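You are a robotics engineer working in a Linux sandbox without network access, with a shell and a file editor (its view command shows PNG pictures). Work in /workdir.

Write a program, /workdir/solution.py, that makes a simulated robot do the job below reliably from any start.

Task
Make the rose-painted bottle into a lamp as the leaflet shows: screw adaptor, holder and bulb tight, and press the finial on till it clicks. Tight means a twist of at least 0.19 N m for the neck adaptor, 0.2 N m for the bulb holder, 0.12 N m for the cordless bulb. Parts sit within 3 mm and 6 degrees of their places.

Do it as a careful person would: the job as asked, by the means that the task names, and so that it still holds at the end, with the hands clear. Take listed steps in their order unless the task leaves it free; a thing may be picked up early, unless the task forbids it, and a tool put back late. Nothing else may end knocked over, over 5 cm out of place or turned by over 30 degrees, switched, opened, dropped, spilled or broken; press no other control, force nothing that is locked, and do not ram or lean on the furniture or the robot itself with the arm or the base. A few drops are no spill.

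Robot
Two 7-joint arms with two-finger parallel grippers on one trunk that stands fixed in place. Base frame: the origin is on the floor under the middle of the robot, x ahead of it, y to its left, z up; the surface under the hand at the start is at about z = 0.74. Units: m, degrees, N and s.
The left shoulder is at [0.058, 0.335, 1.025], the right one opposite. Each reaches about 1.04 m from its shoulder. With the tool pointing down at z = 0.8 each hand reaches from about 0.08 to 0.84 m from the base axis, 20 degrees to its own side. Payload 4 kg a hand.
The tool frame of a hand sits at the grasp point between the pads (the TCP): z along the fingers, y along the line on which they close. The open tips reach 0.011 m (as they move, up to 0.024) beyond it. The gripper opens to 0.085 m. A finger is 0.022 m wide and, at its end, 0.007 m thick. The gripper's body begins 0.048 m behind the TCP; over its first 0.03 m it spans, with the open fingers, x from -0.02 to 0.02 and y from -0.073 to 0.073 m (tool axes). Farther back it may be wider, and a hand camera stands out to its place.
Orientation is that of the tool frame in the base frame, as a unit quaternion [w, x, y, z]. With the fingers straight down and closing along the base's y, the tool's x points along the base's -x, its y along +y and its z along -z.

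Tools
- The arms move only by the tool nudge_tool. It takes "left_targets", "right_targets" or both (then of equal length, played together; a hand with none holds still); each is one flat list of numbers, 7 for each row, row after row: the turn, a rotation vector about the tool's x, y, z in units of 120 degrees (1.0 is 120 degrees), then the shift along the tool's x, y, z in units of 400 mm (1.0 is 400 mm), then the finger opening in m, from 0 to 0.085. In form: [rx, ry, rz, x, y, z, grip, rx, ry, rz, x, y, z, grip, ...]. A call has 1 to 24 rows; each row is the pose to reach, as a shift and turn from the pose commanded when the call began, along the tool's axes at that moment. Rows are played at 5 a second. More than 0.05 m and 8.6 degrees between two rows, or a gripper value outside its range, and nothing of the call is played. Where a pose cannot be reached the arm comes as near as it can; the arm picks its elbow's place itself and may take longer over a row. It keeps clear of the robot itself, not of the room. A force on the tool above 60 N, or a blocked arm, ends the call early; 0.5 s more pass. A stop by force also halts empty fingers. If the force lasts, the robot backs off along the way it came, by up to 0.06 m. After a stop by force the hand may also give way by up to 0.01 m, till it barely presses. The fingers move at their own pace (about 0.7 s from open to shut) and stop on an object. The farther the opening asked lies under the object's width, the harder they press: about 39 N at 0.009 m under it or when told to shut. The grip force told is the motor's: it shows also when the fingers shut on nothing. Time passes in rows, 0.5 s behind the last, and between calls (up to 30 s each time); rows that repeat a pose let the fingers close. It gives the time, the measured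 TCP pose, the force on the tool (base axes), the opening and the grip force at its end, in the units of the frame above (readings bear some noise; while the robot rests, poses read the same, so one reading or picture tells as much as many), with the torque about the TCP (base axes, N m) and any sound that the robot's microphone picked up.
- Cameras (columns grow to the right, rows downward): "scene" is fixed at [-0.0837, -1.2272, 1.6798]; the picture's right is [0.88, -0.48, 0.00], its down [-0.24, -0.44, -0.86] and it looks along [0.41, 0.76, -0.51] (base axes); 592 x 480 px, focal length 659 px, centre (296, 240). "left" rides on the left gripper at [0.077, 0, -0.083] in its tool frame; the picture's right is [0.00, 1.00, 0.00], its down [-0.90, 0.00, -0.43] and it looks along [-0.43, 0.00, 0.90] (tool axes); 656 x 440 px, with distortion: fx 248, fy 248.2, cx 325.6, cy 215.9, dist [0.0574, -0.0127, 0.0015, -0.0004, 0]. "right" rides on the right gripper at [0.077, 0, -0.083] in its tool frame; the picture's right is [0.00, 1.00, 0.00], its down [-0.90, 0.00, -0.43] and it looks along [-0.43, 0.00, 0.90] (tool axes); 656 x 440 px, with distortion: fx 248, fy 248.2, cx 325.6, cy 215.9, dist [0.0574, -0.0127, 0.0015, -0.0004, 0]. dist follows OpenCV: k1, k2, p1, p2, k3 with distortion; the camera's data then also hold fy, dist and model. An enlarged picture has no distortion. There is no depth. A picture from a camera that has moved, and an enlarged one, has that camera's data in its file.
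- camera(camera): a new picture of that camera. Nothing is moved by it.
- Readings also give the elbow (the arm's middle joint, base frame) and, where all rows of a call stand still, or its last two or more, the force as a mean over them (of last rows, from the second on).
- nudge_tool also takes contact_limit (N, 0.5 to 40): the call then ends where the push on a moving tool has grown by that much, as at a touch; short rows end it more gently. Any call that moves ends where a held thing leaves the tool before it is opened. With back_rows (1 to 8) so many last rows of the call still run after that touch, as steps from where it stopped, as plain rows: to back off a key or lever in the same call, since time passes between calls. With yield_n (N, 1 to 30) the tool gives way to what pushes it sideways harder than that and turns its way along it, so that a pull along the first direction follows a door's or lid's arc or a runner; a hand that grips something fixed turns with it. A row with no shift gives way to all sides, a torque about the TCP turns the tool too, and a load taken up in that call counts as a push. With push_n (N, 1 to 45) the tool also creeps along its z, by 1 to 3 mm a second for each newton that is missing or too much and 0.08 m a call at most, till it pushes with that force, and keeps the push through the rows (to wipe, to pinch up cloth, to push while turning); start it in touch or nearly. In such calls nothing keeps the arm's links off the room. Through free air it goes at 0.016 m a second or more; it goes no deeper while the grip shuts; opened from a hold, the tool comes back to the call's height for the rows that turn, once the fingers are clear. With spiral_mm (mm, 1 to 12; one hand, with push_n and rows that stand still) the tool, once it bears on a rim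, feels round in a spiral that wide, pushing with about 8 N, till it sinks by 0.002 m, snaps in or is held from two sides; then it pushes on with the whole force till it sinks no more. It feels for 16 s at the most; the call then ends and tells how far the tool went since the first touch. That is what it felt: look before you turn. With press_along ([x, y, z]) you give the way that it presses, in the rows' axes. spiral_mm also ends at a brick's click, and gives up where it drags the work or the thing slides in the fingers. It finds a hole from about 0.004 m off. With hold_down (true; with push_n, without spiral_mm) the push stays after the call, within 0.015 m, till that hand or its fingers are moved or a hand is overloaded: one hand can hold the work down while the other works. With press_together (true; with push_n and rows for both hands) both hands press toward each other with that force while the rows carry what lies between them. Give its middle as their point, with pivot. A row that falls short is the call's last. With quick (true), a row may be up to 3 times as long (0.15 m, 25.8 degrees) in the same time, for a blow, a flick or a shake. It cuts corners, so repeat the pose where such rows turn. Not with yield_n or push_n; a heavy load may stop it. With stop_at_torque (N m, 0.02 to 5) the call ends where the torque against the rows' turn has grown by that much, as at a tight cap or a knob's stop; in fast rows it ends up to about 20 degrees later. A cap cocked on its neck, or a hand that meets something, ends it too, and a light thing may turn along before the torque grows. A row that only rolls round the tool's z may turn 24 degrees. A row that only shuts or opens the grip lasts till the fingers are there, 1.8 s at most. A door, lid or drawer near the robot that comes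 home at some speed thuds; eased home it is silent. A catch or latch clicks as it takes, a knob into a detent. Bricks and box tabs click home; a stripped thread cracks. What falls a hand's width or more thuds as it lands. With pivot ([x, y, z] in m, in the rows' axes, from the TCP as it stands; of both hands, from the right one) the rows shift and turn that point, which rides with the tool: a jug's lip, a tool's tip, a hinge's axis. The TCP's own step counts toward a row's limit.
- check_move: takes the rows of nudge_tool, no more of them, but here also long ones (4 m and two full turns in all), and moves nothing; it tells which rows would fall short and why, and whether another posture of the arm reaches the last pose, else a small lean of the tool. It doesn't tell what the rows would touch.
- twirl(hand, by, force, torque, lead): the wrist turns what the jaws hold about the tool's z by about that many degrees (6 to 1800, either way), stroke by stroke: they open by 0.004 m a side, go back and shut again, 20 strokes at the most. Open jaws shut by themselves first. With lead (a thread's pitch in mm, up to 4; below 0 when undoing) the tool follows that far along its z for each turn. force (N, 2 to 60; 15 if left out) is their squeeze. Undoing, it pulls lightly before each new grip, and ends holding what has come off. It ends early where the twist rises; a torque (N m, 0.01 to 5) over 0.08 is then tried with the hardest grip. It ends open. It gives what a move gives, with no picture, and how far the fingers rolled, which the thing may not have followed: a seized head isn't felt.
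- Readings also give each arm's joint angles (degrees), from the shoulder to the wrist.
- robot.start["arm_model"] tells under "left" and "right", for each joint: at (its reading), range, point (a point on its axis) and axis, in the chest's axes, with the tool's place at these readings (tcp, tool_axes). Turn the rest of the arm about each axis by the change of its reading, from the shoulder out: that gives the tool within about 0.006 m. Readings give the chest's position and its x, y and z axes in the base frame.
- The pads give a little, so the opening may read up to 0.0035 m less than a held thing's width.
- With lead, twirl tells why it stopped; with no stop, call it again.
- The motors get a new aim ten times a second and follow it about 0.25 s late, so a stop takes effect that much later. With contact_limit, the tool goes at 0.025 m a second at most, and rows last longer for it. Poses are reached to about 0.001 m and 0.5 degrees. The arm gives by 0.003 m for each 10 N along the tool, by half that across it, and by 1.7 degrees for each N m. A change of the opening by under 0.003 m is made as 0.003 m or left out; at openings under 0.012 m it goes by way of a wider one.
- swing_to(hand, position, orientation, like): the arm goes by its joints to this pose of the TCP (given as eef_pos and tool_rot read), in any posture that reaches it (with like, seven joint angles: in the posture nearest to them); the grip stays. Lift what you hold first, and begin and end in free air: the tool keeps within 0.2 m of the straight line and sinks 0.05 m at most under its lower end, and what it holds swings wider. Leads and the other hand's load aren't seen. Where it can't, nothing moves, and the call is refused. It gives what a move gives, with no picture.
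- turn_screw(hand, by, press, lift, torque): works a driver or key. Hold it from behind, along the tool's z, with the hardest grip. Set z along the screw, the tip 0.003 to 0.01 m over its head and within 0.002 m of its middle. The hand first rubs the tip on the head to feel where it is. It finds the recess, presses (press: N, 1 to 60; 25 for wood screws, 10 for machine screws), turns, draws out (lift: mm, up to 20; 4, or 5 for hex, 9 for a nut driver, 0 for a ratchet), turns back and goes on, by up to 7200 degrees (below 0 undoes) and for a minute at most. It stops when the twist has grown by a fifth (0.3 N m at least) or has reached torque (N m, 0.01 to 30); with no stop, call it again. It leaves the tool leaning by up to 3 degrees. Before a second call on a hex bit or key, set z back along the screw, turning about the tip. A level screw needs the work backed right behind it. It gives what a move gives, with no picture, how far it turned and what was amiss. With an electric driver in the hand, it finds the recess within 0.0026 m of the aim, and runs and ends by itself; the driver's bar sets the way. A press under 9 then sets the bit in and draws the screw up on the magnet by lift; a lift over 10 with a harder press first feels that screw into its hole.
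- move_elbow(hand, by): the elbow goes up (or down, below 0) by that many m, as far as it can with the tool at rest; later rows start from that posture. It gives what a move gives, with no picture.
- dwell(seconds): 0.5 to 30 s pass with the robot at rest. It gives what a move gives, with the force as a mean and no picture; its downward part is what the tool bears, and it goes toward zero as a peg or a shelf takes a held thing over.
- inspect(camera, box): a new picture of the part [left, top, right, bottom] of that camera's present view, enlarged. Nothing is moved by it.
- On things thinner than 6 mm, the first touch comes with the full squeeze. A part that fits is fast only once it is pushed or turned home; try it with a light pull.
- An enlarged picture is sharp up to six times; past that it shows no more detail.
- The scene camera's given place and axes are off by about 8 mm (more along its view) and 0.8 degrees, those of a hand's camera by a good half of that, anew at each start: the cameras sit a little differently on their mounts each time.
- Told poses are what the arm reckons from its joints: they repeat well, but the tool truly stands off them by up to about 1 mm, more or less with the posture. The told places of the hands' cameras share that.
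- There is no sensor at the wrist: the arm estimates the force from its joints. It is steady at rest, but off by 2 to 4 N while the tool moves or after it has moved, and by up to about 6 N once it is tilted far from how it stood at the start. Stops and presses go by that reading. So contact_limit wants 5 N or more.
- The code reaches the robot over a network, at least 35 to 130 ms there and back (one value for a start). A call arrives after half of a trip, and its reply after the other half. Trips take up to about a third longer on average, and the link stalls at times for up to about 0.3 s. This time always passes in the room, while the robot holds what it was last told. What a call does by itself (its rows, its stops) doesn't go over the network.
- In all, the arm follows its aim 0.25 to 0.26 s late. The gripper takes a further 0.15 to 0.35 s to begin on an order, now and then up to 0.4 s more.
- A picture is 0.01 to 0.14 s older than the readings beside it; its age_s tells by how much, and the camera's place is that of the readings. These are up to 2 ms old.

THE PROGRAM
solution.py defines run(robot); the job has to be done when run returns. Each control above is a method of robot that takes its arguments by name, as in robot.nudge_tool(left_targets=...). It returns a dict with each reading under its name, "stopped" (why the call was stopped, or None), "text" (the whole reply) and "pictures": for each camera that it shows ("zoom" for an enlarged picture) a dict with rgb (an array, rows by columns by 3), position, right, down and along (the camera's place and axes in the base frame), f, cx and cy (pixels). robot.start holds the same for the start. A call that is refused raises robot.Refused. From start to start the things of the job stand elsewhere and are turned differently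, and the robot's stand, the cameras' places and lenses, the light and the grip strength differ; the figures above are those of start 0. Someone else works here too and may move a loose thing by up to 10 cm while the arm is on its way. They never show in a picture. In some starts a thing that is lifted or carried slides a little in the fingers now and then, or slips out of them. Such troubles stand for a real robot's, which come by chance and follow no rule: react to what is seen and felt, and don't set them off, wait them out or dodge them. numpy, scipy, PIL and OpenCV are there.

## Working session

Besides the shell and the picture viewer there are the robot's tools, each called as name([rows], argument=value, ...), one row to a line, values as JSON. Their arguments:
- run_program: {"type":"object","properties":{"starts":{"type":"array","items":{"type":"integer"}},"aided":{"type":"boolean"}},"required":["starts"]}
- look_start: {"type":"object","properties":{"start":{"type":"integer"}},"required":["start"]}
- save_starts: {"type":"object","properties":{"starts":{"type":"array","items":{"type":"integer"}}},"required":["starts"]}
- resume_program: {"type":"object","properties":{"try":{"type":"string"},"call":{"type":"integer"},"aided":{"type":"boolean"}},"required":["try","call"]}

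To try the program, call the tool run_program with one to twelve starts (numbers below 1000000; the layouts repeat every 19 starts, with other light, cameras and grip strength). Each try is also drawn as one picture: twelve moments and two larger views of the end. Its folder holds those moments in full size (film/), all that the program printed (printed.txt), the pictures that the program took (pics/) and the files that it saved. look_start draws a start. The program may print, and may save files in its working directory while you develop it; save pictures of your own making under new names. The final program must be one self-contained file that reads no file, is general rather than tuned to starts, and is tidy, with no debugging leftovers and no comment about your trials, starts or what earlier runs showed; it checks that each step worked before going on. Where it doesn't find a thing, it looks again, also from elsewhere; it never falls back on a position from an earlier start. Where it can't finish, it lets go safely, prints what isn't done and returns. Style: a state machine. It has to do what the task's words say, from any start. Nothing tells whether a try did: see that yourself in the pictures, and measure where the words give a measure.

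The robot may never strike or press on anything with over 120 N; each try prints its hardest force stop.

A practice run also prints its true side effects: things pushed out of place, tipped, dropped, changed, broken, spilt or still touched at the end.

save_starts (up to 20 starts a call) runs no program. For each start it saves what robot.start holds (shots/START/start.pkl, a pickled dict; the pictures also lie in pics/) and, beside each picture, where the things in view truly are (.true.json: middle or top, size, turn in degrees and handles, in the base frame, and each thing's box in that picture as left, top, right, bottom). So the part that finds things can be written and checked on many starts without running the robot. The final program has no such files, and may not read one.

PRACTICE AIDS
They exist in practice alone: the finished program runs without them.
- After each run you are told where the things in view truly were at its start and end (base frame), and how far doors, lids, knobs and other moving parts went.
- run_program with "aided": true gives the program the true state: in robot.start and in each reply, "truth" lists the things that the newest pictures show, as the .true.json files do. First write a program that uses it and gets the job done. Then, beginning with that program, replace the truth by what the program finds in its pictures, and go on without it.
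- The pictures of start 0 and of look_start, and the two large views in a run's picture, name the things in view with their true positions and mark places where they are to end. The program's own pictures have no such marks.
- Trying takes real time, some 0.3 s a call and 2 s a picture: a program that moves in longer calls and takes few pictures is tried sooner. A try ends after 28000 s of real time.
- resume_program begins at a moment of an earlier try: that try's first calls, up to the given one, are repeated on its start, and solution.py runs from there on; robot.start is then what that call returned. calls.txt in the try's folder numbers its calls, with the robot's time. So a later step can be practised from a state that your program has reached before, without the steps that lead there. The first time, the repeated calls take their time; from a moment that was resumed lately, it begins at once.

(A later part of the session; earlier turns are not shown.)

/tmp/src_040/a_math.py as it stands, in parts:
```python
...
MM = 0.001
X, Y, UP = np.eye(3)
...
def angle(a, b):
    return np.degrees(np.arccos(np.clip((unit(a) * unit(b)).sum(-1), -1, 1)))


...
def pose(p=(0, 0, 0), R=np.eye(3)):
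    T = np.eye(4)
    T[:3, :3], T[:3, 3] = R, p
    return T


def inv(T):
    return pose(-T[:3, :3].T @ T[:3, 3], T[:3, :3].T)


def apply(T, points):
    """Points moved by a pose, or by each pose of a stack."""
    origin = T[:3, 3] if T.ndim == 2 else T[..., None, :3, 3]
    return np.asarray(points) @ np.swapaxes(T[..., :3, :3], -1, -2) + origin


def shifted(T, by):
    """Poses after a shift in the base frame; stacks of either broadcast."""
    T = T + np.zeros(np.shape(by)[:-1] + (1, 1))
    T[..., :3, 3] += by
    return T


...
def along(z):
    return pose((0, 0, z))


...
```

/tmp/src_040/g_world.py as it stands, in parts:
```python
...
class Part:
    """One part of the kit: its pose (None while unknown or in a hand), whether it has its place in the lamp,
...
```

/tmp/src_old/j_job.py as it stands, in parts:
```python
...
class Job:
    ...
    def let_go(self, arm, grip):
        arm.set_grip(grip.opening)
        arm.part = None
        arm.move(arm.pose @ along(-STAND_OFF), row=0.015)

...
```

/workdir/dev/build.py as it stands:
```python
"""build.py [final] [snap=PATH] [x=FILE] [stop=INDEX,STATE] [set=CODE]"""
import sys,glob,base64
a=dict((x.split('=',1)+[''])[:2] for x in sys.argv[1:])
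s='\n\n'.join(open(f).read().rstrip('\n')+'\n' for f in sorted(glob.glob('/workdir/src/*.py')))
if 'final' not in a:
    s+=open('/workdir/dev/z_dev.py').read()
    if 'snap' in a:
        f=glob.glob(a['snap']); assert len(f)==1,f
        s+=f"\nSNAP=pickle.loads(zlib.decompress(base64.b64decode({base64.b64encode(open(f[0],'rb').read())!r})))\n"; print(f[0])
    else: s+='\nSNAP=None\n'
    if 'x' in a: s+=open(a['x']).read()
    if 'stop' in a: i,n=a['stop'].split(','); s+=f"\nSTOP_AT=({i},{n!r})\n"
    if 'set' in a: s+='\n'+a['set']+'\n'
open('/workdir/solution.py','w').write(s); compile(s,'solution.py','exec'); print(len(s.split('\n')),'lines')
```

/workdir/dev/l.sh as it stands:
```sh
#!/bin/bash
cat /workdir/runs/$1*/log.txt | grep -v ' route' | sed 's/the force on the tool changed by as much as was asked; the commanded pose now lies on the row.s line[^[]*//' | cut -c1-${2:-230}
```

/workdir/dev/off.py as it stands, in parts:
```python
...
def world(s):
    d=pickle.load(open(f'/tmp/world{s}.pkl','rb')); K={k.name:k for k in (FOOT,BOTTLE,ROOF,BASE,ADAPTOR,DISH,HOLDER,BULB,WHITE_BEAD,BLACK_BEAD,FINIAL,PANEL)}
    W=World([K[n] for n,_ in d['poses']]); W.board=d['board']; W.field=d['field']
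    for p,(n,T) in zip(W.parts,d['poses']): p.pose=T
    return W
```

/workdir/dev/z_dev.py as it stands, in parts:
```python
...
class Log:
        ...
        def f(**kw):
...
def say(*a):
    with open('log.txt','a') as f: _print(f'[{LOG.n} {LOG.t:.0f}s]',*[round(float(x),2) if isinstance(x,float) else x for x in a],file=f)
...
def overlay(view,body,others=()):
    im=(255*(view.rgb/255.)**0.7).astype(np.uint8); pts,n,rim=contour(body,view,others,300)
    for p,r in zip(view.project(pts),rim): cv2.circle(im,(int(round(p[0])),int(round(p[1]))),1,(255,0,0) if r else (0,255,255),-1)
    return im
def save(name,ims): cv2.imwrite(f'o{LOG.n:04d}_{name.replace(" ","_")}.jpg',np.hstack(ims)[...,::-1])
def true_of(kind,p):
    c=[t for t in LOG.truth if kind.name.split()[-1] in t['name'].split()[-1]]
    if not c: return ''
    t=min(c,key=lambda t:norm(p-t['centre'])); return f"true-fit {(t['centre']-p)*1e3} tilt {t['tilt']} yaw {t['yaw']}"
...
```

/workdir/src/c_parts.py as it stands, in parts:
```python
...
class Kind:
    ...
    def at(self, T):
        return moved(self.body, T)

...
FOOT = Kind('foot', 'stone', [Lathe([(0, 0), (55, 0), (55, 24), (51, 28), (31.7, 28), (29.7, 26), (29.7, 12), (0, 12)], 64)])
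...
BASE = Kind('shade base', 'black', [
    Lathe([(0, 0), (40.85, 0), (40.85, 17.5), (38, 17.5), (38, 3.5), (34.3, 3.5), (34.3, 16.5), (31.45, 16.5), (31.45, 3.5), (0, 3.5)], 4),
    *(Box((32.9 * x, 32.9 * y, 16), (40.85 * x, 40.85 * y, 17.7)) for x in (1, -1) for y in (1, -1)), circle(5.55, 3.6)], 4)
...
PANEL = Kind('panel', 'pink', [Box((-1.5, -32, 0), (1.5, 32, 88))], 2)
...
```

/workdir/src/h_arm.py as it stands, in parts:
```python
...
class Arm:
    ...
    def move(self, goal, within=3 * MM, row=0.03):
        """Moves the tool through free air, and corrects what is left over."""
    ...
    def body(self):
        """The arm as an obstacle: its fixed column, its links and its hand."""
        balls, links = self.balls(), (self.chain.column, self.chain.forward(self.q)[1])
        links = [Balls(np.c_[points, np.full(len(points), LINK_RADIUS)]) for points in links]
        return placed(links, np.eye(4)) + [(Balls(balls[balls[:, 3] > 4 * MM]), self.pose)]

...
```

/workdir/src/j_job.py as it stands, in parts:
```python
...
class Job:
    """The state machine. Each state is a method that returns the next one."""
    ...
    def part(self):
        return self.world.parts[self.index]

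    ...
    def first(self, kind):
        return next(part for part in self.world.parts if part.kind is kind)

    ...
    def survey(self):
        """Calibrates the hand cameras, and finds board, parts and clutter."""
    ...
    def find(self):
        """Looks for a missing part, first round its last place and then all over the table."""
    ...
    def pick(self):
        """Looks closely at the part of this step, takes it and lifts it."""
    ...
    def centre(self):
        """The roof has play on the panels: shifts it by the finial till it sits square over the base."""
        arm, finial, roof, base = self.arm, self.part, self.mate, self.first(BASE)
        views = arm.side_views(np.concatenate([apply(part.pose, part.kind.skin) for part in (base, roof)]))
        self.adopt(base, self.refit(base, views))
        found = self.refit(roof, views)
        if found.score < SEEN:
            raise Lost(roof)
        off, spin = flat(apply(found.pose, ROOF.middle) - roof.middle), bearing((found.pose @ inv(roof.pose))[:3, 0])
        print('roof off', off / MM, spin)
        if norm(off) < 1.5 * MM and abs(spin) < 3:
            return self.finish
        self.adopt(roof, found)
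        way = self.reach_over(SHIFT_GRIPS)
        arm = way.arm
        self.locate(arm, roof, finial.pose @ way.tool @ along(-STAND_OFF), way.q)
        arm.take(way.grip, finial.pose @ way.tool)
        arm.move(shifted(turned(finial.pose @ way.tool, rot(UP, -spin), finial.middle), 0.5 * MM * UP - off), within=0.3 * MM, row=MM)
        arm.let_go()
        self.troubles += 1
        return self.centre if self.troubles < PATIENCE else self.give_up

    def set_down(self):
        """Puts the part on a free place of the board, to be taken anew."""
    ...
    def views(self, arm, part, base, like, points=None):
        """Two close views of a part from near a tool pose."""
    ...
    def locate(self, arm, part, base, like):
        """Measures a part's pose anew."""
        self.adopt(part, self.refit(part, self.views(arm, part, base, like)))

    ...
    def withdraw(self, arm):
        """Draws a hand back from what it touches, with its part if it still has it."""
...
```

```bash
cd /workdir; dev/l.sh 042_start47 200
```

```text
[726 1397s] == find 12 panel real 2 wait 1
[737 1416s] == recover 12 panel real 18 wait 17
[737 1416s] == pick 12 panel real 18 wait 17
[737 1416s]  way panel left cost 1.66 lean 29.95 tilt -30.0 q [  31.   63.  -22.   44.   -4.   56. -127.] cpu 0.18
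[748 1436s]  fit panel 2 score 0.94 160 moved [1.6  0.39 0.78] tilt 0.0 yaw 0.15 spread 0.43 true-fit [-0.58 -0.73 -0.3 ] tilt 0 yaw -90.0
[748 1436s]  way panel left cost 1.17 lean 30.0 tilt -30.0 q [  31.   63.  -22.   43.   -4.   56. -127.] cpu 0.1
[753 1442s] PRINT grasp 2.8 [1.1 1.3 1.4]
[756 1445s]  hold panel 1 score 0.92 103 moved [-0.29 -0.03 -0.14] turned [0.12 0.33 0.13] o 2.8 middle [17.21 -0.03 42.53]
[756 1445s] == place 12 panel real 48 wait 47
[763 1454s]  fit shade base 2 score 0.83 200 moved [ 1.36 -0.38  0.75] tilt 0.07 yaw 101.02 spread 0.3 true-fit [-0.26  0.34 -0.1 ] tilt 0 yaw 11.0
[767 1461s]  fit shade base 1 score 0.81 101 moved [-1.32 -0.15 -0.52] tilt 0.12 yaw 100.92 spread 0.9 true-fit [1.05 0.49 0.42] tilt 0 yaw 11.0
[769 1462s]  hold panel 2 score 0.84 211 moved [-0.21 -0.24  0.37] turned [0.01 0.13 0.05] o 2.8 middle [17.   -0.26 42.9 ]
[775 1469s] PRINT entry 9.93 14.1 [0.6 1.7 0.9]
[777 1473s] nudge_tool left STOP stopped in row 8 (left hand): [] [0.665, 0.0479, 1.057] F [-0.7, 1.9, 1.4] M [-0.27, 0.17, 0.03] o 0.0
[778 1475s] nudge_tool left STOP stopped in row 6 (left hand): [] [0.6647, 0.0472, 1.0567] F [0.9, 0.0, 2.2] M [0.01, 0.32, -0.07] o 0.0
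[778 1475s] PRINT rest 0.74 0.0 [0.9 0.  2.2]
[780 1477s] == check 12 panel real 111 wait 108
[782 1478s]  fit panel 1 score 0.88 94 moved [ 3.06 -4.37 -2.45] tilt 2.63 yaw 10.54 spread 1.73 true-fit [-1.8   3.8   3.45] tilt 2 yaw -79.0
[782 1478s] PRINT check 0.88 [ 0.3 -4.1 -2.4] 2.63
[788 1484s]  fit panel 2 score 0.92 189 moved [ 2.37 -1.75 -1.81] tilt 2.33 yaw 10.74 spread 1.1 true-fit [-1.12  1.18  2.81] tilt 2 yaw -79.0
[788 1484s] PRINT check 0.92 [ 0.21 -2.12 -1.78] 2.33
[788 1484s] == pick 13 roof real 118 wait 115
[788 1484s]  way roof left cost 0.47 lean 14.88 tilt 15.0 q [   4.   48.    0.   75.   10.   68. -144.] cpu 0.59
[797 1499s]  fit roof 2 score 0.91 239 moved [ 0.28 -0.18 -0.06] tilt 0.01 yaw 0.06 spread 0.32 true-fit [-0.37 -0.55 -0.68] tilt 0 yaw -90.0
[797 1499s]  way roof left cost 0.39 lean 15.01 tilt 15.0 q [   5.   48.    0.   75.   10.   68. -144.] cpu 0.5
[802 1507s] PRINT grasp 21.6 [0.7 0.9 0.1]
[803 1508s] nudge_tool left STOP stopped in row 4 (left hand): the held thing left the tool; the commanded pose is now the measured one [] [0.5695, 0.3464, 0.8556] F [0.4, 0.6, -0.7] M [-0.2, 0.27, -0
[803 1508s] PRINT step 14: it slipped out of the hand
[803 1508s] == recover 13 roof real 145 wait 140
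[805 1511s] == find 13 roof real 149 wait 144
[814 1519s]  search roof 0 score 0.91 (array([566.07, 349.07, 769.74]), np.float64(0.11118043014548852)) cpu 0.65
[814 1519s] == recover 13 roof real 157 wait 151
[814 1519s] == pick 13 roof real 157 wait 151
[814 1519s]  way roof left cost 0.41 lean 15.1 tilt 15.0 q [  -8.   45.  -28.   89.   40.   61. -129.] cpu 0.58
[822 1529s]  fit roof 2 score 0.9 225 moved [-0.04 -0.11  0.32] tilt 0.01 yaw 1.99 spread 0.27 true-fit [-0.03  0.05 -1.06] tilt 0 yaw -88.0
[822 1529s]  way roof left cost 0.37 lean 15.01 tilt 15.0 q [  -8.   45.  -28.   89.   40.   61. -129.] cpu 0.47
[827 1535s] PRINT grasp 22.1 [-1.6 -0.6 -0.6]
[830 1538s]  hold roof 1 score 0.92 81 moved [-0.11  0.03 -0.04] turned [-0.14  0.23  0.01] o 22.1 middle [-2.05  0.03 26.44]
[830 1538s] == place 13 roof real 178 wait 171
[837 1548s]  fit bulb 2 score 0.91 264 moved [-0.72  0.82  1.55] tilt 0.02 yaw -95.01 spread 0.39 true-fit [ 0.46 -0.47 -1.55] tilt 0 yaw 168.0
[837 1548s]  fit panel 2 score 0.91 151 moved [ 1.11 -1.99 -0.41] tilt 3.07 yaw -79.14 spread 0.39 true-fit [ 0.26 -0.97 -0.14] tilt 3 yaw -169.0
[837 1548s]  fit panel 2 score 0.94 152 moved [ 0.71 -0.33 -0.53] tilt 0.27 yaw 11.05 spread 0.44 true-fit [ 0.23 -0.24 -0.02] tilt 0 yaw -79.0
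[837 1548s]  fit panel 2 score 0.84 214 moved [ 0.78 -0.19 -0.25] tilt 0.1 yaw -79.17 spread 0.38 true-fit [-0.23 -0.8  -0.29] tilt 0 yaw -169.0
[837 1548s]  fit panel 2 score 0.86 176 moved [ 2.27 -0.69 -0.62] tilt 2.19 yaw 10.89 spread 0.5 true-fit [-0.29 -0.7   0.07] tilt 2 yaw -79.0
[837 1548s] PRINT shade [ 5.1  -3.91  0.  ] [[-0.47 -0.16]
 [-0.53  0.03]
 [-0.25 -0.18]
 [-0.65 -0.14]]
[841 1556s]  fit shade base 1 score 0.86 75 moved [-0.5  -1.46 -0.59] tilt 0.1 yaw 100.78 spread 1.15 true-fit [0.95 0.98 0.19] tilt 0 yaw 11.0
[843 1557s]  hold roof 2 score 0.91 132 moved [-0.05 -0.03 -0.  ] turned [-0.08 -0.21 -0.02] o 22.1 middle [-2.1   0.   26.44]
[849 1565s] PRINT entry 2.62 7.0 [-0.1  0.2 -1.1]
[851 1568s] nudge_tool left STOP stopped in row 7 (left hand): [] [0.6237, 0.0339, 1.0944] F [1.8, 0.0, 1.1] M [-0.16, 0.4, 0.16] o 0.02
[852 1570s] nudge_tool left STOP stopped in row 5 (left hand): [] [0.6253, 0.0335, 1.0946] F [0.0, -0.8, 1.8] M [-0.04, 0.25, 0.08] o 0.02
[852 1570s] PRINT rest 0.16 0.0 [ 0.  -0.8  1.8]
[854 1572s] == check 13 roof real 233 wait 224
[856 1573s]  fit roof 1 score 0.92 105 moved [-0.03 -0.31  1.25] tilt 0.13 yaw -79.02 spread 0.4 true-fit [ 0.49 -0.16  0.25] tilt 0 yaw -169.0
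[856 1573s] PRINT check 0.92 [ 0.32 -0.06  1.25] 0.13
[856 1573s] == pick 14 finial real 235 wait 225
[856 1573s]  way finial left cost 1.5 lean 15.52 tilt 75.0 q [ 10.  42. -30. 101.  37.  59.  -1.] cpu 0.78
[865 1588s]  fit finial 2 score 0.89 296 moved [-0.01  0.6   0.18] tilt 89.95 yaw 31.18 spread 0.5 true-fit [-0.48 -0.83  0.28] tilt 90 yaw 33.0
[865 1588s]  way finial left cost 1.25 lean 14.95 tilt 75.0 q [  8.  44. -29.  97.  30.  61.   8.] cpu 0.53
[870 1595s] PRINT grasp 19.6 [-1.6  0.8 -0.7]
[873 1598s]  hold finial 1 score 0.87 116 moved [ 0.38 -0.05  0.07] turned [ 0.07 -0.19  0.29] o 19.6 middle [-2.9  -0.05 19.27]
[873 1598s] == place 14 finial real 260 wait 249
[880 1608s]  fit roof 2 score 0.85 149 moved [0.46 0.07 0.52] tilt 0.2 yaw -78.98 spread 0.49 true-fit [-0.   -0.55  0.98] tilt 0 yaw -169.0
[883 1610s]  hold finial 1 score 0.83 117 moved [ 0.07  0.02 -0.03] turned [ 0.01 -0.33  0.09] o 19.6 middle [-2.83 -0.03 19.24]
[889 1617s] PRINT entry 3.52 8.0 [3.6 1.4 0.4]
[890 1620s] nudge_tool left STOP stopped in row 7 (left hand): [] [0.6185, 0.0478, 1.1019] F [1.9, 1.1, 2.4] M [-0.27, 0.56, -0.13] o 0.02
[891 1621s] PRINT rest 0.8 1.0 [2.4 1.7 8.1]
[893 1624s] == press 14 finial real 303 wait 291
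[902 1634s]  fit finial 2 score 0.71 234 moved [ 0.9  -0.28  0.13] tilt 0.0 yaw -49.13 spread 0.54 true-fit [-0.91 -0.26  1.27] tilt 0 yaw 122.0
[907 1641s] nudge_tool left STOP stopped in row 9 (left hand): [] [0.6249, 0.0458, 1.1185] F [3.0, 1.5, 1.0] M [-0.34, 0.32, -0.28] o 0.0
[908 1642s] nudge_tool left STOP stopped in row 4 (left hand): [] [0.6249, 0.0456, 1.1185] F [2.6, 2.4, 1.8] M [-0.22, 0.39, -0.31] o 0.0
[909 1645s] PRINT press 12 [ -0.36  -0.34 -11.74] [ 3.4  2.8 12. ]
[910 1647s] PRINT press 20 [ -0.26  -0.84 -12.24] [ 2.8  2.1 20.6]
[911 1650s] nudge_tool left   ['heard: snap'] [0.6247, 0.0454, 1.1166] F [3.5, 2.1, 27.3] M [-0.53, 0.24, -0.43] o 0.0
[911 1650s] PRINT press 28 [ -0.36  -0.34 -13.14] [ 3.5  2.1 27.3]
[913 1653s] == check 14 finial real 357 wait 345
[915 1654s]  fit finial 1 score 0.0 0 moved [ 0.11  0.26 -0.05] tilt 0.0 yaw -79.06 spread 1000.0 true-fit [0.99 1.48 1.45] tilt 0 yaw 122.0
[915 1654s] PRINT check 0.0 [-0.23  0.15 -0.05] 0.0
[921 1659s]  fit finial 2 score 0.78 139 moved [ 1.52  2.06 -0.49] tilt 0.01 yaw -79.08 spread 1.52 true-fit [-0.43 -0.32  1.89] tilt 0 yaw 122.0
[921 1659s] PRINT check 0.78 [-1.73  1.89 -0.49] 0.01
[921 1659s] == centre 14 finial real 364 wait 351
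[928 1672s]  fit shade base 2 score 0.87 213 moved [ 0.32 -0.02  0.04] tilt 0.08 yaw 100.87 spread 0.64 true-fit [-1.22 -0.24  0.61] tilt 0 yaw 11.0
[928 1672s]  fit roof 2 score 0.91 144 moved [0.64 2.65 0.74] tilt 0.12 yaw -79.25 spread 0.61 true-fit [ 0.14 -0.89  0.72] tilt 0 yaw -169.0
[928 1672s] PRINT roof off [0.64 2.65 0.  ] -0.12
[938 1686s]  fit roof 2 score 0.9 187 moved [-0.18  0.29 -0.12] tilt 0.16 yaw -79.19 spread 0.39 true-fit [ 0.32 -1.18  0.85] tilt 0 yaw -169.0
[942 1692s] PRINT grasp 19.6 [2.1 1.2 1.4]
[948 1698s] == centre 14 finial real 407 wait 393
[956 1713s]  fit shade base 2 score 0.85 167 moved [-0.49 -2.68  0.38] tilt 0.03 yaw 100.91 spread 0.67 true-fit [-1.19 -0.5   0.27] tilt 0 yaw 11.0
[956 1713s]  fit roof 2 score 0.92 138 moved [1.04 0.22 0.71] tilt 0.02 yaw -79.66 spread 0.63 true-fit [-0.23 -0.72  0.41] tilt 0 yaw -170.0
[956 1713s] PRINT roof off [1.04 0.22 0.  ] -0.57
[956 1713s] == finish 14 finial real 420 wait 405
[958 1719s] TRUE lamp foot [0.629, 0.035, 0.763] 77.0 0
[958 1719s] TRUE lamp bottle [0.63, 0.035, 0.836] -170.0 0
[958 1719s] TRUE brass dish [0.63, 0.035, 0.92] 94.0 0
[958 1719s] TRUE wooden bead [0.63, 0.036, 0.957] -56.0 0
[958 1719s] TRUE wooden bead [0.63, 0.035, 0.944] -175.0 0
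[958 1719s] TRUE wooden bead [0.63, 0.035, 0.931] 83.0 0
[958 1719s] TRUE shade base [0.63, 0.035, 0.972] 11.0 0
[958 1719s] TRUE shade panel [0.624, 0.071, 1.011] -169.0 1
[958 1719s] TRUE shade panel [0.595, 0.028, 1.011] -79.0 0
[958 1719s] TRUE shade panel [0.637, -0.001, 1.011] -169.0 0
[958 1719s] TRUE shade panel [0.668, 0.041, 1.011] -79.0 3
[958 1719s] TRUE shade roof [0.632, 0.035, 1.069] -170.0 0
[958 1719s] TRUE neck adaptor [0.63, 0.035, 0.938] 179.0 0
[958 1719s] TRUE bulb holder [0.63, 0.035, 0.984] -103.0 0
[958 1719s] TRUE cordless bulb [0.63, 0.035, 1.014] 168.0 0
[958 1719s] TRUE finial [0.632, 0.035, 1.094] 122.0 0
[958 1719s] PRINT END index 14 real 424 wait 410 pics 43
```

```bash
cd /workdir; sed -i 's/if norm(off) < 1.5 \* MM and abs(spin) < 3:/if norm(off) < 1.3 * MM and abs(spin) < 3:/' src/j_job.py; cat > dev/exp_topple.py <<'EOF'

_sr=search_rack
def search_rack(views,world):
    t0=time.time(); f=_sr(views,world)
    if f.pose is not None:
        m=apply(f.pose,PANEL.middle); say(' rack score',float(f.score),'tilt',float(angle(f.pose[:3,2],UP)),'at',apply(inv(world.board),m)*1e3,true_of(PANEL,m),'cpu',time.time()-t0)
        save('rack',[overlay(v,PANEL.at(f.pose),world.body()) for v in views[-3:]])
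    return f
def experiment(job):
    job.survey(); fake=Part(BASE); fake.pose=job.first(FOOT).pose@along(0.2135); Job.mate=property(lambda s:fake)
    rng=np.random.default_rng(int(job.world.board[0,3]*1e4))
    for job.index in (9,10,11,12):
        try:
            job.troubles=0; job.tried=[]; job.pick(); arm=job.arm; part=job.part
            off=np.array([rng.choice([-1,1])*rng.uniform(0.8,2.5),rng.uniform(-1.5,1.5),-15])*MM; say('DROP',off*1e3)
            arm.move(shifted(arm.pose,off),within=0.5*MM); part.hint=(arm.pose@arm.hold)[:3,3]; arm.let_go(); job.missing=part
            for k in range(3):
                try:
                    job.troubles+=1
                    if job.missing: job.find()
                    job.pick(); break
                except Trouble as t:
                    say('TROUBLE',t); job.missing=t.part if isinstance(t,Lost) else None; job.withdraw(job.arm)
            if job.arm.part:
                say('REPICKED',job.arm.grip.width); job.set_down(); job.locate(job.arm,part,job.arm.pose,job.arm.q)
        except Trouble as t:
            say('TROUBLE outer',t); job.withdraw(job.arm)
            if job.arm.part: job.arm.let_go()
EOF
python dev/build.py x=dev/exp_topple.py
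```

```text
2156 lines
```

run_program(starts=[16,19,31,2], aided=true)

```text
start 16: the program ran to its end; ended at 523 s after 335 calls; force stops 0; side effects: none; picture: runs/043_start16/film.png
truly, at the start (base frame, m): lamp foot middle [0.412, 0.032, 0.763], turned -36.0 degrees; lamp bottle middle [0.614, 0.118, 0.824], turned 34.0 degrees; brass dish middle [0.639, -0.286, 0.752], turned 16.0 degrees; wooden bead middle [0.323, 0.361, 0.75], turned 130.0 degrees; wooden bead middle [0.383, -0.26, 0.755], turned 163.0 degrees; wooden bead middle [0.38, 0.35, 0.755], turned 71.0 degrees; shade base middle [0.473, 0.235, 0.758], turned -90.0 degrees; shade panel middle [0.431, -0.265, 0.796], turned -90.0 degrees; shade panel middle [0.467, -0.265, 0.796], turned -90.0 degrees; shade panel middle [0.503, -0.265, 0.796], turned -90.0 degrees; shade panel middle [0.539, -0.265, 0.796], turned -90.0 degrees; shade roof middle [0.515, 0.35, 0.769], turned -90.0 degrees; neck adaptor middle [0.638, -0.027, 0.758], turned -12.0 degrees; bulb holder middle [0.588, -0.101, 0.766], turned -3.0 degrees; cordless bulb middle [0.675, -0.168, 0.761], turned -123.0 degrees; finial middle [0.477, 0.144, 0.759], turned -37.0 degrees
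truly, at the end (base frame, m): lamp foot middle [0.413, 0.032, 0.763], turned -36.0 degrees; lamp bottle middle [0.615, 0.119, 0.824], turned 34.0 degrees; brass dish middle [0.647, -0.286, 0.75], turned 24.0 degrees; wooden bead middle [0.323, 0.361, 0.75], turned 130.0 degrees; wooden bead middle [0.329, -0.26, 0.751], turned 152.0 degrees; wooden bead middle [0.38, 0.35, 0.755], turned 72.0 degrees; shade base middle [0.474, 0.235, 0.758], turned -90.0 degrees; shade panel middle [0.427, -0.095, 0.75], turned -90.0 degrees; shade panel middle [0.549, -0.013, 0.75], turned 0.0 degrees; shade panel middle [0.505, -0.273, 0.806], turned -89.0 degrees; shade panel middle [0.524, -0.264, 0.818], turned -90.0 degrees; shade roof middle [0.515, 0.35, 0.769], turned -90.0 degrees; neck adaptor middle [0.64, -0.026, 0.758], turned -8.0 degrees; bulb holder middle [0.59, -0.1, 0.766], turned -3.0 degrees; cordless bulb middle [0.675, -0.168, 0.761], turned -123.0 degrees; finial middle [0.478, 0.144, 0.759], turned -37.0 degrees
[335 523s] END index 12 real 588 wait 516 pics 73

start 19: the program ran to its end; ended at 348 s after 256 calls; force stops 0; side effects: none; picture: runs/043_start19/film.png
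truly, at the start (base frame, m): lamp foot middle [0.585, 0.045, 0.763], turned -90.0 degrees; lamp bottle middle [0.716, 0.084, 0.824], turned 62.0 degrees; brass dish middle [0.45, -0.186, 0.753], turned 21.0 degrees; wooden bead middle [0.451, 0.053, 0.755], turned 43.0 degrees; wooden bead middle [0.67, -0.251, 0.755], turned -93.0 degrees; wooden bead middle [0.427, 0.355, 0.751], turned -107.0 degrees; shade base middle [0.573, 0.235, 0.758], turned -90.0 degrees; shade panel middle [0.531, -0.265, 0.796], turned -90.0 degrees; shade panel middle [0.567, -0.265, 0.796], turned -90.0 degrees; shade panel middle [0.603, -0.265, 0.796], turned -90.0 degrees; shade panel middle [0.639, -0.265, 0.796], turned -90.0 degrees; shade roof middle [0.615, 0.35, 0.769], turned -90.0 degrees; neck adaptor middle [0.455, -0.079, 0.756], turned -92.0 degrees; bulb holder middle [0.727, -0.157, 0.766], turned 51.0 degrees; cordless bulb middle [0.543, -0.157, 0.762], turned -142.0 degrees; finial middle [0.425, 0.3, 0.754], turned 179.0 degrees
truly, at the end (base frame, m): lamp foot middle [0.585, 0.045, 0.763], turned -90.0 degrees; lamp bottle middle [0.716, 0.084, 0.824], turned 62.0 degrees; brass dish middle [0.45, -0.186, 0.753], turned 21.0 degrees; wooden bead middle [0.451, 0.053, 0.755], turned 43.0 degrees; wooden bead middle [0.672, -0.251, 0.755], turned -97.0 degrees; wooden bead middle [0.427, 0.355, 0.751], turned -108.0 degrees; shade base middle [0.573, 0.235, 0.758], turned -90.0 degrees; shade panel middle [0.531, -0.264, 0.796], turned -90.0 degrees; shade panel middle [0.567, -0.264, 0.796], turned -90.0 degrees; shade panel middle [0.603, -0.264, 0.796], turned -90.0 degrees; shade panel middle [0.665, -0.074, 0.75], turned -45.0 degrees; shade roof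 middle [0.615, 0.35, 0.769], turned -90.0 degrees; neck adaptor middle [0.455, -0.079, 0.756], turned -92.0 degrees; bulb holder middle [0.727, -0.157, 0.766], turned 51.0 degrees; cordless bulb middle [0.543, -0.157, 0.762], turned -142.0 degrees; finial middle [0.425, 0.301, 0.754], turned 176.0 degrees
[256 348s] END index 12 real 406 wait 369 pics 54

start 31: the program ran to its end; ended at 383 s after 285 calls; force stops 0; side effects: none; picture: runs/043_start31/film.png
truly, at the start (base frame, m): lamp foot middle [0.468, -0.128, 0.763], turned -73.0 degrees; lamp bottle middle [0.558, 0.116, 0.824], turned -85.0 degrees; brass dish middle [0.534, -0.246, 0.753], turned 130.0 degrees; wooden bead middle [0.334, -0.079, 0.755], turned 111.0 degrees; wooden bead middle [0.546, -0.314, 0.755], turned 137.0 degrees; wooden bead middle [0.366, 0.237, 0.755], turned 52.0 degrees; shade base middle [0.375, 0.084, 0.758], turned 1.0 degrees; shade panel middle [0.381, -0.415, 0.796], turned -90.0 degrees; shade panel middle [0.417, -0.415, 0.796], turned -90.0 degrees; shade panel middle [0.453, -0.415, 0.796], turned -90.0 degrees; shade panel middle [0.489, -0.415, 0.796], turned -90.0 degrees; shade roof middle [0.465, 0.2, 0.769], turned -90.0 degrees; neck adaptor middle [0.593, -0.362, 0.756], turned 47.0 degrees; bulb holder middle [0.488, -0.338, 0.766], turned -21.0 degrees; cordless bulb middle [0.303, -0.192, 0.762], turned -34.0 degrees; lamp board middle [0.435, -0.105, 0.759], turned -90.0 degrees
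truly, at the end (base frame, m): lamp foot middle [0.468, -0.128, 0.763], turned -73.0 degrees; lamp bottle middle [0.558, 0.116, 0.824], turned -85.0 degrees; brass dish middle [0.534, -0.246, 0.753], turned 130.0 degrees; wooden bead middle [0.334, -0.079, 0.755], turned 111.0 degrees; wooden bead middle [0.546, -0.314, 0.755], turned 137.0 degrees; wooden bead middle [0.366, 0.237, 0.755], turned 52.0 degrees; shade base middle [0.375, 0.084, 0.758], turned 1.0 degrees; shade panel middle [0.381, -0.42, 0.801], turned -90.0 degrees; shade panel middle [0.417, -0.414, 0.796], turned -90.0 degrees; shade panel middle [0.453, -0.414, 0.796], turned -90.0 degrees; shade panel middle [0.496, 0.017, 0.75], turned -90.0 degrees; shade roof middle [0.465, 0.2, 0.769], turned -90.0 degrees; neck adaptor middle [0.593, -0.362, 0.756], turned 46.0 degrees; bulb holder middle [0.488, -0.338, 0.766], turned -21.0 degrees; cordless bulb middle [0.303, -0.192, 0.762], turned -34.0 degrees; finial middle [0.305, 0.159, 0.759], turned 1.0 degrees
[285 382s] END index 12 real 431 wait 389 pics 62

start 2: the program ran to its end; ended at 343 s after 233 calls; force stops 0; side effects: none; picture: runs/043_start2/film.png
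truly, at the start (base frame, m): lamp foot middle [0.375, 0.054, 0.763], turned 88.0 degrees; lamp bottle middle [0.61, 0.288, 0.824], turned -154.0 degrees; brass dish middle [0.578, -0.082, 0.753], turned 12.0 degrees; wooden bead middle [0.348, 0.242, 0.755], turned 16.0 degrees; wooden bead middle [0.485, -0.003, 0.755], turned 118.0 degrees; wooden bead middle [0.426, 0.419, 0.755], turned 133.0 degrees; shade base middle [0.343, 0.429, 0.758], turned 83.0 degrees; shade panel middle [0.431, -0.215, 0.796], turned -90.0 degrees; shade panel middle [0.467, -0.215, 0.796], turned -90.0 degrees; shade panel middle [0.503, -0.215, 0.796], turned -90.0 degrees; shade panel middle [0.539, -0.215, 0.796], turned -90.0 degrees; shade roof middle [0.445, 0.231, 0.769], turned 103.0 degrees; neck adaptor middle [0.614, -0.17, 0.76], turned 32.0 degrees; bulb holder middle [0.387, -0.207, 0.766], turned -96.0 degrees; cordless bulb middle [0.382, -0.145, 0.762], turned 18.0 degrees; finial middle [0.323, 0.166, 0.75], turned 110.0 degrees
truly, at the end (base frame, m): lamp foot middle [0.375, 0.054, 0.763], turned 88.0 degrees; lamp bottle middle [0.61, 0.288, 0.824], turned -154.0 degrees; brass dish middle [0.578, -0.082, 0.753], turned 12.0 degrees; wooden bead middle [0.348, 0.242, 0.755], turned 16.0 degrees; wooden bead middle [0.485, -0.003, 0.755], turned 118.0 degrees; wooden bead middle [0.426, 0.419, 0.755], turned 133.0 degrees; shade base middle [0.343, 0.429, 0.758], turned 83.0 degrees; shade panel middle [0.331, -0.229, 0.75], turned -89.0 degrees; shade panel middle [0.546, 0.095, 0.75], turned 0.0 degrees; shade panel middle [0.503, -0.209, 0.801], turned -90.0 degrees; shade panel middle [0.539, -0.215, 0.796], turned -90.0 degrees; shade roof middle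 [0.445, 0.231, 0.769], turned 103.0 degrees; neck adaptor middle [0.616, -0.171, 0.76], turned 4.0 degrees; bulb holder middle [0.393, -0.208, 0.766], turned -95.0 degrees; cordless bulb middle [0.382, -0.145, 0.762], turned 18.0 degrees; finial middle [0.323, 0.166, 0.75], turned 110.0 degrees
[233 343s] END index 12 real 367 wait 325 pics 48
```

```bash
cd /workdir; for s in 16 19 31 2; do echo "=== $s"; grep -E "DROP|rack score|TROUBLE|REPICKED|PRINT grasp|search panel|fit panel|hold panel| way " runs/043_start$s/log.txt | sed -e 's/cpu.*//' -e 's/ q \[.*//' -e 's/spread [0-9.]* //' | cut -c1-150 | awk '/DROP/{p=1} p{print} /REPICKED|outer/{p=0}'; done
```

```text
=== 16
[45 74s] DROP [  1.21   1.14 -15.  ]
[58 87s]  rack score 0.95 tilt 90.14 at [ -69.71 -294.89   31.5 ] true-fit [-0.06 -0.45 -0.5 ] tilt 90 yaw -102.0 
[58 87s]  way panel right cost 0.16 lean 0.38 tilt 90.0
[66 101s]  fit panel 2 score 0.95 359 moved [0.3  0.24 0.29] tilt 89.91 yaw -59.83 true-fit [-0.36 -0.69 -0.79] tilt 90 yaw -102.0
[66 101s]  way panel right cost 0.07 lean 0.14 tilt 90.0
[71 108s] PRINT grasp 63.8 [-1.4 -1.   0.6]
[74 111s]  hold panel 1 score 0.86 134 moved [-0.78 -0.09 -0.35] turned [-0.01 -0.29  0.33] o 63.8 middle [-16.78  -0.09  16.98]
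[74 111s] REPICKED 0.06
[100 145s] DROP [ -1.99   0.84 -15.  ]
[113 157s]  rack score 0.97 tilt 66.21 at [-103.39 -310.57   18.65] true-fit [-0.37 -0.79 -0.66] tilt 112 yaw -90.0 
[113 157s]  way panel left cost 1.94 lean 23.79 tilt 90.0
[122 179s]  fit panel 2 score 0.92 315 moved [ 0.52 -0.47 -0.65] tilt 67.51 yaw 0.11 true-fit [-0.89 -0.33 -0.  ] tilt 112 yaw -90.0
[122 179s]  way panel left cost 1.44 lean 22.49 tilt 90.0
[127 186s] PRINT grasp 0.0 [-0.9  1.3  9.7]
[127 186s] TROUBLE the grasp missed
[129 189s]  way panel left cost 3.41 lean 22.49 tilt 90.0
[136 195s]  fit panel 2 score 0.86 315 moved [ -0.62 -10.21  -0.26] tilt 67.59 yaw 0.16 true-fit [-0.27 -0.11  0.26] tilt 112 yaw -90.0
[136 195s]  way panel left cost 3.47 lean 22.41 tilt 90.0
[141 202s] PRINT grasp 0.0 [-2.   0.4  8.6]
[141 202s] TROUBLE the grasp missed
[143 206s]  way panel left cost 5.4 lean 22.41 tilt 90.0
[150 212s]  fit panel 2 score 0.85 314 moved [ 1.27 -8.23  0.36] tilt 67.26 yaw 0.22 true-fit [-0.54  0.12 -0.1 ] tilt 113 yaw -90.0
[150 212s]  way panel left cost 5.47 lean 22.74 tilt 90.0
[155 219s] PRINT grasp 63.8 [ 0.9 -0.7  0.9]
[158 222s]  hold panel 1 score 0.97 135 moved [0.02 0.02 0.14] turned [-0.01  0.41 -0.18] o 63.8 middle [-15.98   0.02  17.47]
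[158 222s] REPICKED 0.06
[186 265s] DROP [ -1.34   1.39 -15.  ]
[201 279s]  rack score 0.16 tilt 2.9 at [  19.7  -309.36   68.4 ] true-fit [ -2.46  -9.9  -11.41] tilt 30 yaw -90.0 
[201 279s]  search panel 90 score 0.44 (array([ 664.35, -420.7 ,  747.79]), np.float64(91.06573641853393)) 
[213 303s]  rack score 0.16 tilt 2.9 at [  19.7  -309.36   68.4 ] true-fit [ -2.46  -9.9  -11.41] tilt 30 yaw -90.0 
[213 303s]  search panel 90 score 0.31 (array([ 681.73, -422.51,  743.9 ]), np.float64(90.8270827350346)) 
[226 330s]  rack score 0.16 tilt 2.9 at [  19.7  -309.36   68.4 ] true-fit [ -2.46  -9.9  -11.41] tilt 30 yaw -90.0 
[226 330s]  search panel 90 score 0.31 (array([ 681.73, -422.51,  743.9 ]), np.float64(90.8270827350346)) 
[226 330s] TROUBLE the panel is nowhere to be seen
[226 330s] TROUBLE the panel is not where it was
[236 350s]  rack score 0.45 tilt 14.93 at [  17.4  -321.21   61.38] true-fit [-0.14  1.95 -4.38] tilt 30 yaw -90.0 
[236 350s]  search panel 90 score 0.37 (array([ 647.34, -418.64,  742.49]), np.float64(90.61508790156931)) 
[248 371s]  rack score 0.3 tilt 11.73 at [  25.03 -331.25   57.18] true-fit [-7.77 12.   -0.19] tilt 30 yaw -90.0 
[248 371s]  search panel 90 score 0.29 (array([ 629.4 , -430.6 ,  742.42]), np.float64(87.78370545192128)) 
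[261 396s]  rack score 0.3 tilt 11.73 at [  25.03 -331.25   57.18] true-fit [-7.77 12.   -0.19] tilt 30 yaw -90.0 
[261 396s]  search panel 90 score 0.29 (array([ 629.4 , -430.6 ,  742.42]), np.float64(87.78370545192128)) 
[261 396s] TROUBLE the panel is nowhere to be seen
[261 396s]  way panel right cost 0.27 lean 0.0 tilt 0.0
[269 414s]  fit panel 2 score 0.91 179 moved [0.06 0.49 0.2 ] tilt 0.0 yaw -0.0 true-fit [-0.82 -1.73 -0.21] tilt 0 yaw -90.0
[269 414s]  way panel right cost 0.07 lean 0.0 tilt 0.0
[274 420s] PRINT grasp 2.7 [-1.1 -1.1  0.6]
[277 423s]  hold panel 1 score 0.93 69 moved [ 0.31 -0.04  0.16] turned [ 0.03 -0.15  0.21] o 2.7 middle [ 0.31 -0.04 47.52]
[277 423s] DROP [  1.61   1.38 -15.  ]
[289 436s]  rack score 0.88 tilt 23.41 at [  36.76 -309.15   69.52] true-fit [-0.51 -2.1  -0.53] tilt 23 yaw -90.0 
[289 436s]  way panel right cost 0.65 lean 23.41 tilt 0.0
[296 453s]  fit panel 2 score 0.84 244 moved [ 0.28 -0.97 -0.89] tilt 23.56 yaw -0.14 true-fit [-0.79 -1.12  0.36] tilt 23 yaw -90.0
[296 453s]  way panel right cost 0.48 lean 23.56 tilt 0.0
[301 463s] PRINT grasp 13.7 [-6.8  0.7  3.9]
[301 463s] TROUBLE the grasp missed
[303 467s]  way panel right cost 0.88 lean 38.25 tilt 30.0
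[312 478s]  fit panel 2 score 0.73 331 moved [-0.89 -0.09  5.85] tilt 23.44 yaw -0.06 true-fit [ 1.1  -0.04 -5.48] tilt 22 yaw -90.0
[312 478s]  way panel right cost 0.81 lean 37.11 tilt 30.0
[317 489s] PRINT grasp 12.9 [-6.8 -0.4  2.1]
[317 489s] TROUBLE the grasp missed
[319 492s]  way panel left cost 1.02 lean 37.67 tilt 30.0
[328 508s]  fit panel 2 score 0.67 267 moved [1.04 0.96 3.91] tilt 23.42 yaw -0.01 true-fit [ 2.06 -0.99 -9.39] tilt 22 yaw -90.0
[328 508s]  way panel left cost 0.64 lean 36.7 tilt 30.0
[333 519s] PRINT grasp 10.6 [-6.5  1.9  1.6]
[333 519s] TROUBLE the grasp missed
=== 19
[46 78s] DROP [  1.72  -0.34 -15.  ]
[63 103s]  rack score 0.93 tilt 29.52 at [ -54.13 -319.87   56.22] true-fit [-1.05  1.5   0.77] tilt 30 yaw -90.0 
[63 103s]  way panel right cost 1.0 lean 0.54 tilt -30.0
[70 114s]  fit panel 2 score 0.92 193 moved [-0.14  0.39  0.17] tilt 29.64 yaw 0.09 true-fit [-0.9   1.11  0.6 ] tilt 30 yaw -90.0
[70 114s]  way panel right cost 1.12 lean 0.53 tilt -30.0
[75 120s] PRINT grasp 2.9 [-1.4 -1.2  0.5]
[78 123s]  hold panel 1 score 0.91 102 moved [ 0.01  0.04 -0.05] turned [-0.01 -0.26 -0.06] o 2.9 middle [17.51  0.04 42.62]
[78 123s] REPICKED 0.0
[104 156s] DROP [ -1.27   0.37 -15.  ]
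[118 169s]  rack score 0.92 tilt 0.15 at [ -17.86 -310.51   46.94] true-fit [-1.29  2.02  0.05] tilt 0 yaw -90.0 
[118 169s]  way panel right cost 0.63 lean 14.97 tilt -15.0
[125 176s]  fit panel 2 score 0.93 247 moved [-0.12  0.18 -0.15] tilt 0.0 yaw -0.01 true-fit [-1.17  1.83  0.2 ] tilt 0 yaw -90.0
[125 176s]  way panel right cost 0.74 lean 15.0 tilt -15.0
[129 181s] PRINT grasp 2.9 [-1.5 -1.3  0.3]
[132 184s]  hold panel 1 score 0.9 88 moved [-0.26  0.11 -0.17] turned [-0.11  0.19 -0.03] o 2.9 middle [ 8.8   0.11 46.  ]
[132 184s] REPICKED 0.0
[159 217s] DROP [ -1.77  -0.4  -15.  ]
[174 233s]  rack score 0.93 tilt 0.19 at [  17.93 -309.98   47.06] true-fit [-1.08  1.37 -0.07] tilt 0 yaw -90.0 
[174 233s]  way panel right cost 0.6 lean 15.07 tilt 15.0
[181 247s]  fit panel 2 score 0.92 179 moved [-0.17  0.86 -0.33] tilt 0.0 yaw -0.03 true-fit [-0.9   0.51  0.27] tilt 0 yaw -90.0
[181 247s]  way panel right cost 0.12 lean 15.0 tilt 15.0
[186 253s] PRINT grasp 2.9 [-1.1 -1.2  0.3]
[189 256s]  hold panel 1 score 0.89 55 moved [0.03 0.03 0.03] turned [0.   0.24 0.05] o 2.9 middle [-9.03  0.03 46.2 ]
[189 256s] REPICKED 0.0
[215 290s] DROP [ -1.86   0.74 -15.  ]
[229 304s]  rack score 0.25 tilt 5.63 at [ 110.26 -307.76   30.2 ] true-fit [ 33.6    9.85 -29.21] tilt 90 yaw -79.0 
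[229 304s]  search panel 90 score 0.96 (array([ 730.49, -254.09,  752.43]), np.float64(91.11773906701337)) 
[229 304s]  way panel right cost 2.94 lean 1.13 tilt 90.0
[236 320s]  fit panel 2 score 0.96 303 moved [ 0.17 -0.29 -1.94] tilt 89.78 yaw -21.11 true-fit [-0.66  1.38 -0.49] tilt 90 yaw -79.0
[236 320s]  way panel right cost 2.48 lean 0.26 tilt 90.0
[241 328s] PRINT grasp 63.7 [-1.  -2.6  2.6]
[244 330s]  hold panel 1 score 0.93 134 moved [-0.29  0.3   0.71] turned [ 0.5  -0.2  -0.08] o 63.7 middle [-16.29   0.3   18.04]
[244 330s] REPICKED 0.06
=== 31
[45 80s] DROP [  1.82   0.35 -15.  ]
[60 94s]  rack score 0.94 tilt 0.43 at [ -53.94 -310.16   46.78] true-fit [0.24 0.88 0.21] tilt 0 yaw -90.0 
[60 94s]  way panel right cost 0.64 lean 0.43 tilt 0.0
[70 112s]  fit panel 2 score 0.93 178 moved [-0.24 -1.53 -0.56] tilt 0.01 yaw 0.12 true-fit [0.48 2.41 0.77] tilt 0 yaw -90.0
[70 112s]  way panel right cost 0.14 lean 0.01 tilt 0.0
[74 117s] PRINT grasp 2.7 [-1.  -0.1  0.8]
[77 120s]  hold panel 1 score 0.96 68 moved [ 0.02 -0.04 -0.11] turned [ 0.03 -0.3  -0.08] o 2.7 middle [ 0.02 -0.04 47.25]
[77 120s] REPICKED 0.0
[104 151s] DROP [  1.98   0.97 -15.  ]
[119 168s]  rack score 0.93 tilt 0.26 at [ -18.   -312.6    47.04] true-fit [ 0.3   2.35 -0.05] tilt 0 yaw -90.0 
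[119 168s]  way panel right cost 3.43 lean 44.82 tilt -45.0
[128 183s]  fit panel 2 score 0.84 155 moved [ 0.15  1.05 -0.37] tilt 0.01 yaw 0.11 true-fit [0.15 1.3  0.32] tilt 0 yaw -90.0
[128 183s]  way panel right cost 3.27 lean 45.0 tilt -45.0
[133 190s] PRINT grasp 2.7 [-1.2 -0.5  0.5]
[136 192s]  hold panel 1 score 0.86 116 moved [-0.19  0.01 -0.01] turned [ 0.01  0.27 -0.15] o 2.7 middle [24.56  0.01 41.1 ]
[136 192s] REPICKED 0.0
[164 227s] DROP [ -1.9    0.44 -15.  ]
[179 242s]  rack score 0.93 tilt 0.35 at [  15.81 -312.77   73.66] true-fit [0.5  0.54 0.33] tilt 0 yaw -90.0 
[179 242s]  way panel right cost 0.54 lean 29.78 tilt 30.0
[186 254s]  fit panel 2 score 0.91 299 moved [ 0.02 -0.14 -0.83] tilt 0.0 yaw -0.16 true-fit [0.48 0.68 1.16] tilt 0 yaw -90.0
[186 254s]  way panel right cost 0.46 lean 30.0 tilt 30.0
[191 260s] PRINT grasp 2.7 [-1.2 -0.7  1.1]
[194 263s]  hold panel 1 score 0.87 51 moved [ 0.07 -0.11 -0.03] turned [ 0.07 -0.37  0.13] o 2.7 middle [-17.43  -0.11  42.64]
[194 263s] REPICKED 0.0
[219 292s] DROP [ -2.08  -0.57 -15.  ]
[234 307s]  rack score 0.98 tilt 90.31 at [ 116.55 -309.77    2.38] true-fit [-0.25  0.6  -1.39] tilt 90 yaw -87.0 
[234 307s] TROUBLE the panel is not where it was
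[243 320s]  rack score 0.97 tilt 89.72 at [ 116.69 -309.81    2.72] true-fit [-0.39  0.64 -1.73] tilt 90 yaw -87.0 
[243 320s]  way panel right cost 2.61 lean 0.9 tilt 90.0
[250 334s]  fit panel 2 score 0.97 249 moved [ 0.19 -1.06 -1.15] tilt 90.5 yaw 170.07 true-fit [-0.58  1.7  -0.58] tilt 90 yaw -87.0
[250 334s] TROUBLE the panel is not where it was
[259 346s]  rack score 0.98 tilt 89.55 at [ 117.01 -309.62    2.01] true-fit [-0.71  0.45 -1.02] tilt 90 yaw -87.0 
[259 346s]  way panel right cost 1.31 lean 0.91 tilt 90.0
[266 355s]  fit panel 2 score 0.95 299 moved [-1.2  -1.14 -0.68] tilt 90.24 yaw -143.96 true-fit [ 0.5   1.6  -0.34] tilt 90 yaw -87.0
[266 355s]  way panel right cost 1.45 lean 0.29 tilt 90.0
[270 361s] PRINT grasp 63.9 [0.4 1.1 0.2]
[273 364s]  hold panel 1 score 0.96 135 moved [0.4  0.07 0.51] turned [ 0.01  0.09 -0.17] o 63.9 middle [-15.6    0.07  17.84]
[273 364s] REPICKED 0.06
=== 2
[46 75s] DROP [ -0.95   1.16 -15.  ]
[61 89s]  rack score 0.31 tilt 12.58 at [-119.2  -307.34   34.98] true-fit [-30.83  -2.23 -20.99] tilt 120 yaw -85.0 
[61 89s]  search panel 90 score 0.72 (array([ 337.8 , -215.2 ,  764.02]), np.float64(61.45899056443576)) 
[61 89s]  way panel left cost 0.82 lean 28.54 tilt 90.0
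[71 112s]  fit panel 2 score 0.9 288 moved [-2.11 -0.7  -0.82] tilt 60.05 yaw 4.85 true-fit [ 0.31  0.9  -0.2 ] tilt 120 yaw -85.0
[71 112s]  way panel left cost 0.45 lean 29.95 tilt 90.0
[76 119s] PRINT grasp 0.0 [-2.1  1.7  0.3]
[76 119s] TROUBLE the grasp missed
[78 122s]  way panel left cost 2.41 lean 29.95 tilt 90.0
[85 127s]  fit panel 2 score 0.23 244 moved [-4.99 -8.73 -2.63] tilt 79.43 yaw -1.11 true-fit [  2.3   -1.36 -10.57] tilt 101 yaw -87.0
[85 127s] TROUBLE the panel is not where it was
[98 150s]  rack score 0.37 tilt 29.46 at [-124.14 -321.87   39.38] true-fit [-28.91   1.32 -38.39] tilt 101 yaw -87.0 
[98 150s]  search panel 90 score 0.96 (array([ 333.8 , -225.74,  750.88]), np.float64(78.90395559167371)) 
[98 150s]  way panel left cost 2.59 lean 11.12 tilt 90.0
[108 169s]  fit panel 2 score 0.87 292 moved [-0.96 -1.08 -0.95] tilt 79.21 yaw 0.07 true-fit [0.16 0.83 0.07] tilt 101 yaw -87.0
[108 169s]  way panel left cost 2.15 lean 10.81 tilt 90.0
[113 175s] PRINT grasp 63.6 [-3.5  1.1  2.9]
[116 178s]  hold panel 1 score 0.57 144 moved [ 5.61 -1.02 -7.8 ] turned [ 0.48 -0.2   0.17] o 63.6 middle [-10.39  -1.02   9.53]
[116 178s] REPICKED 0.06
[133 199s] DROP [ -1.5   -0.32 -15.  ]
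[147 221s]  rack score 0.76 tilt 30.54 at [   3.7  -324.36   69.14] true-fit [-1.76 -0.43 -1.15] tilt 29 yaw -89.0 
[147 221s]  way panel left cost 5.89 lean 59.55 tilt 90.0
[156 243s]  fit panel 2 score 0.88 288 moved [-1.8  -0.76 -1.39] tilt 29.21 yaw -0.23 true-fit [0.04 0.33 0.25] tilt 29 yaw -89.0
[156 243s]  way panel left cost 3.32 lean 60.86 tilt 90.0
[161 250s] PRINT grasp 64.0 [-2.5  5.1  0.1]
[164 252s]  hold panel 1 score 0.96 135 moved [-0.54 -0.08 -0.21] turned [-0.16 -0.45  0.14] o 64.0 middle [-16.54  -0.08  17.12]
[164 252s] REPICKED 0.06
[194 296s] DROP [ -1.52  -1.47 -15.  ]
[206 307s]  rack score 0.95 tilt 0.08 at [  17.41 -310.72   46.52] true-fit [-0.45 -0.09  0.47] tilt 0 yaw -90.0 
[206 307s]  way panel right cost 0.51 lean 0.08 tilt 0.0
[214 321s]  fit panel 2 score 0.88 178 moved [-0.29  0.93  0.5 ] tilt 0.0 yaw 0.11 true-fit [-0.16 -1.03 -0.02] tilt 0 yaw -90.0
[214 321s]  way panel right cost 0.04 lean 0.0 tilt 0.0
[219 327s] PRINT grasp 2.9 [-0.7  1.2 -0.4]
[222 330s]  hold panel 1 score 0.89 71 moved [ 0.14 -0.01  0.01] turned [ 0.06 -0.77  0.11] o 2.9 middle [ 0.14 -0.01 47.37]
[222 330s] REPICKED 0.0
```

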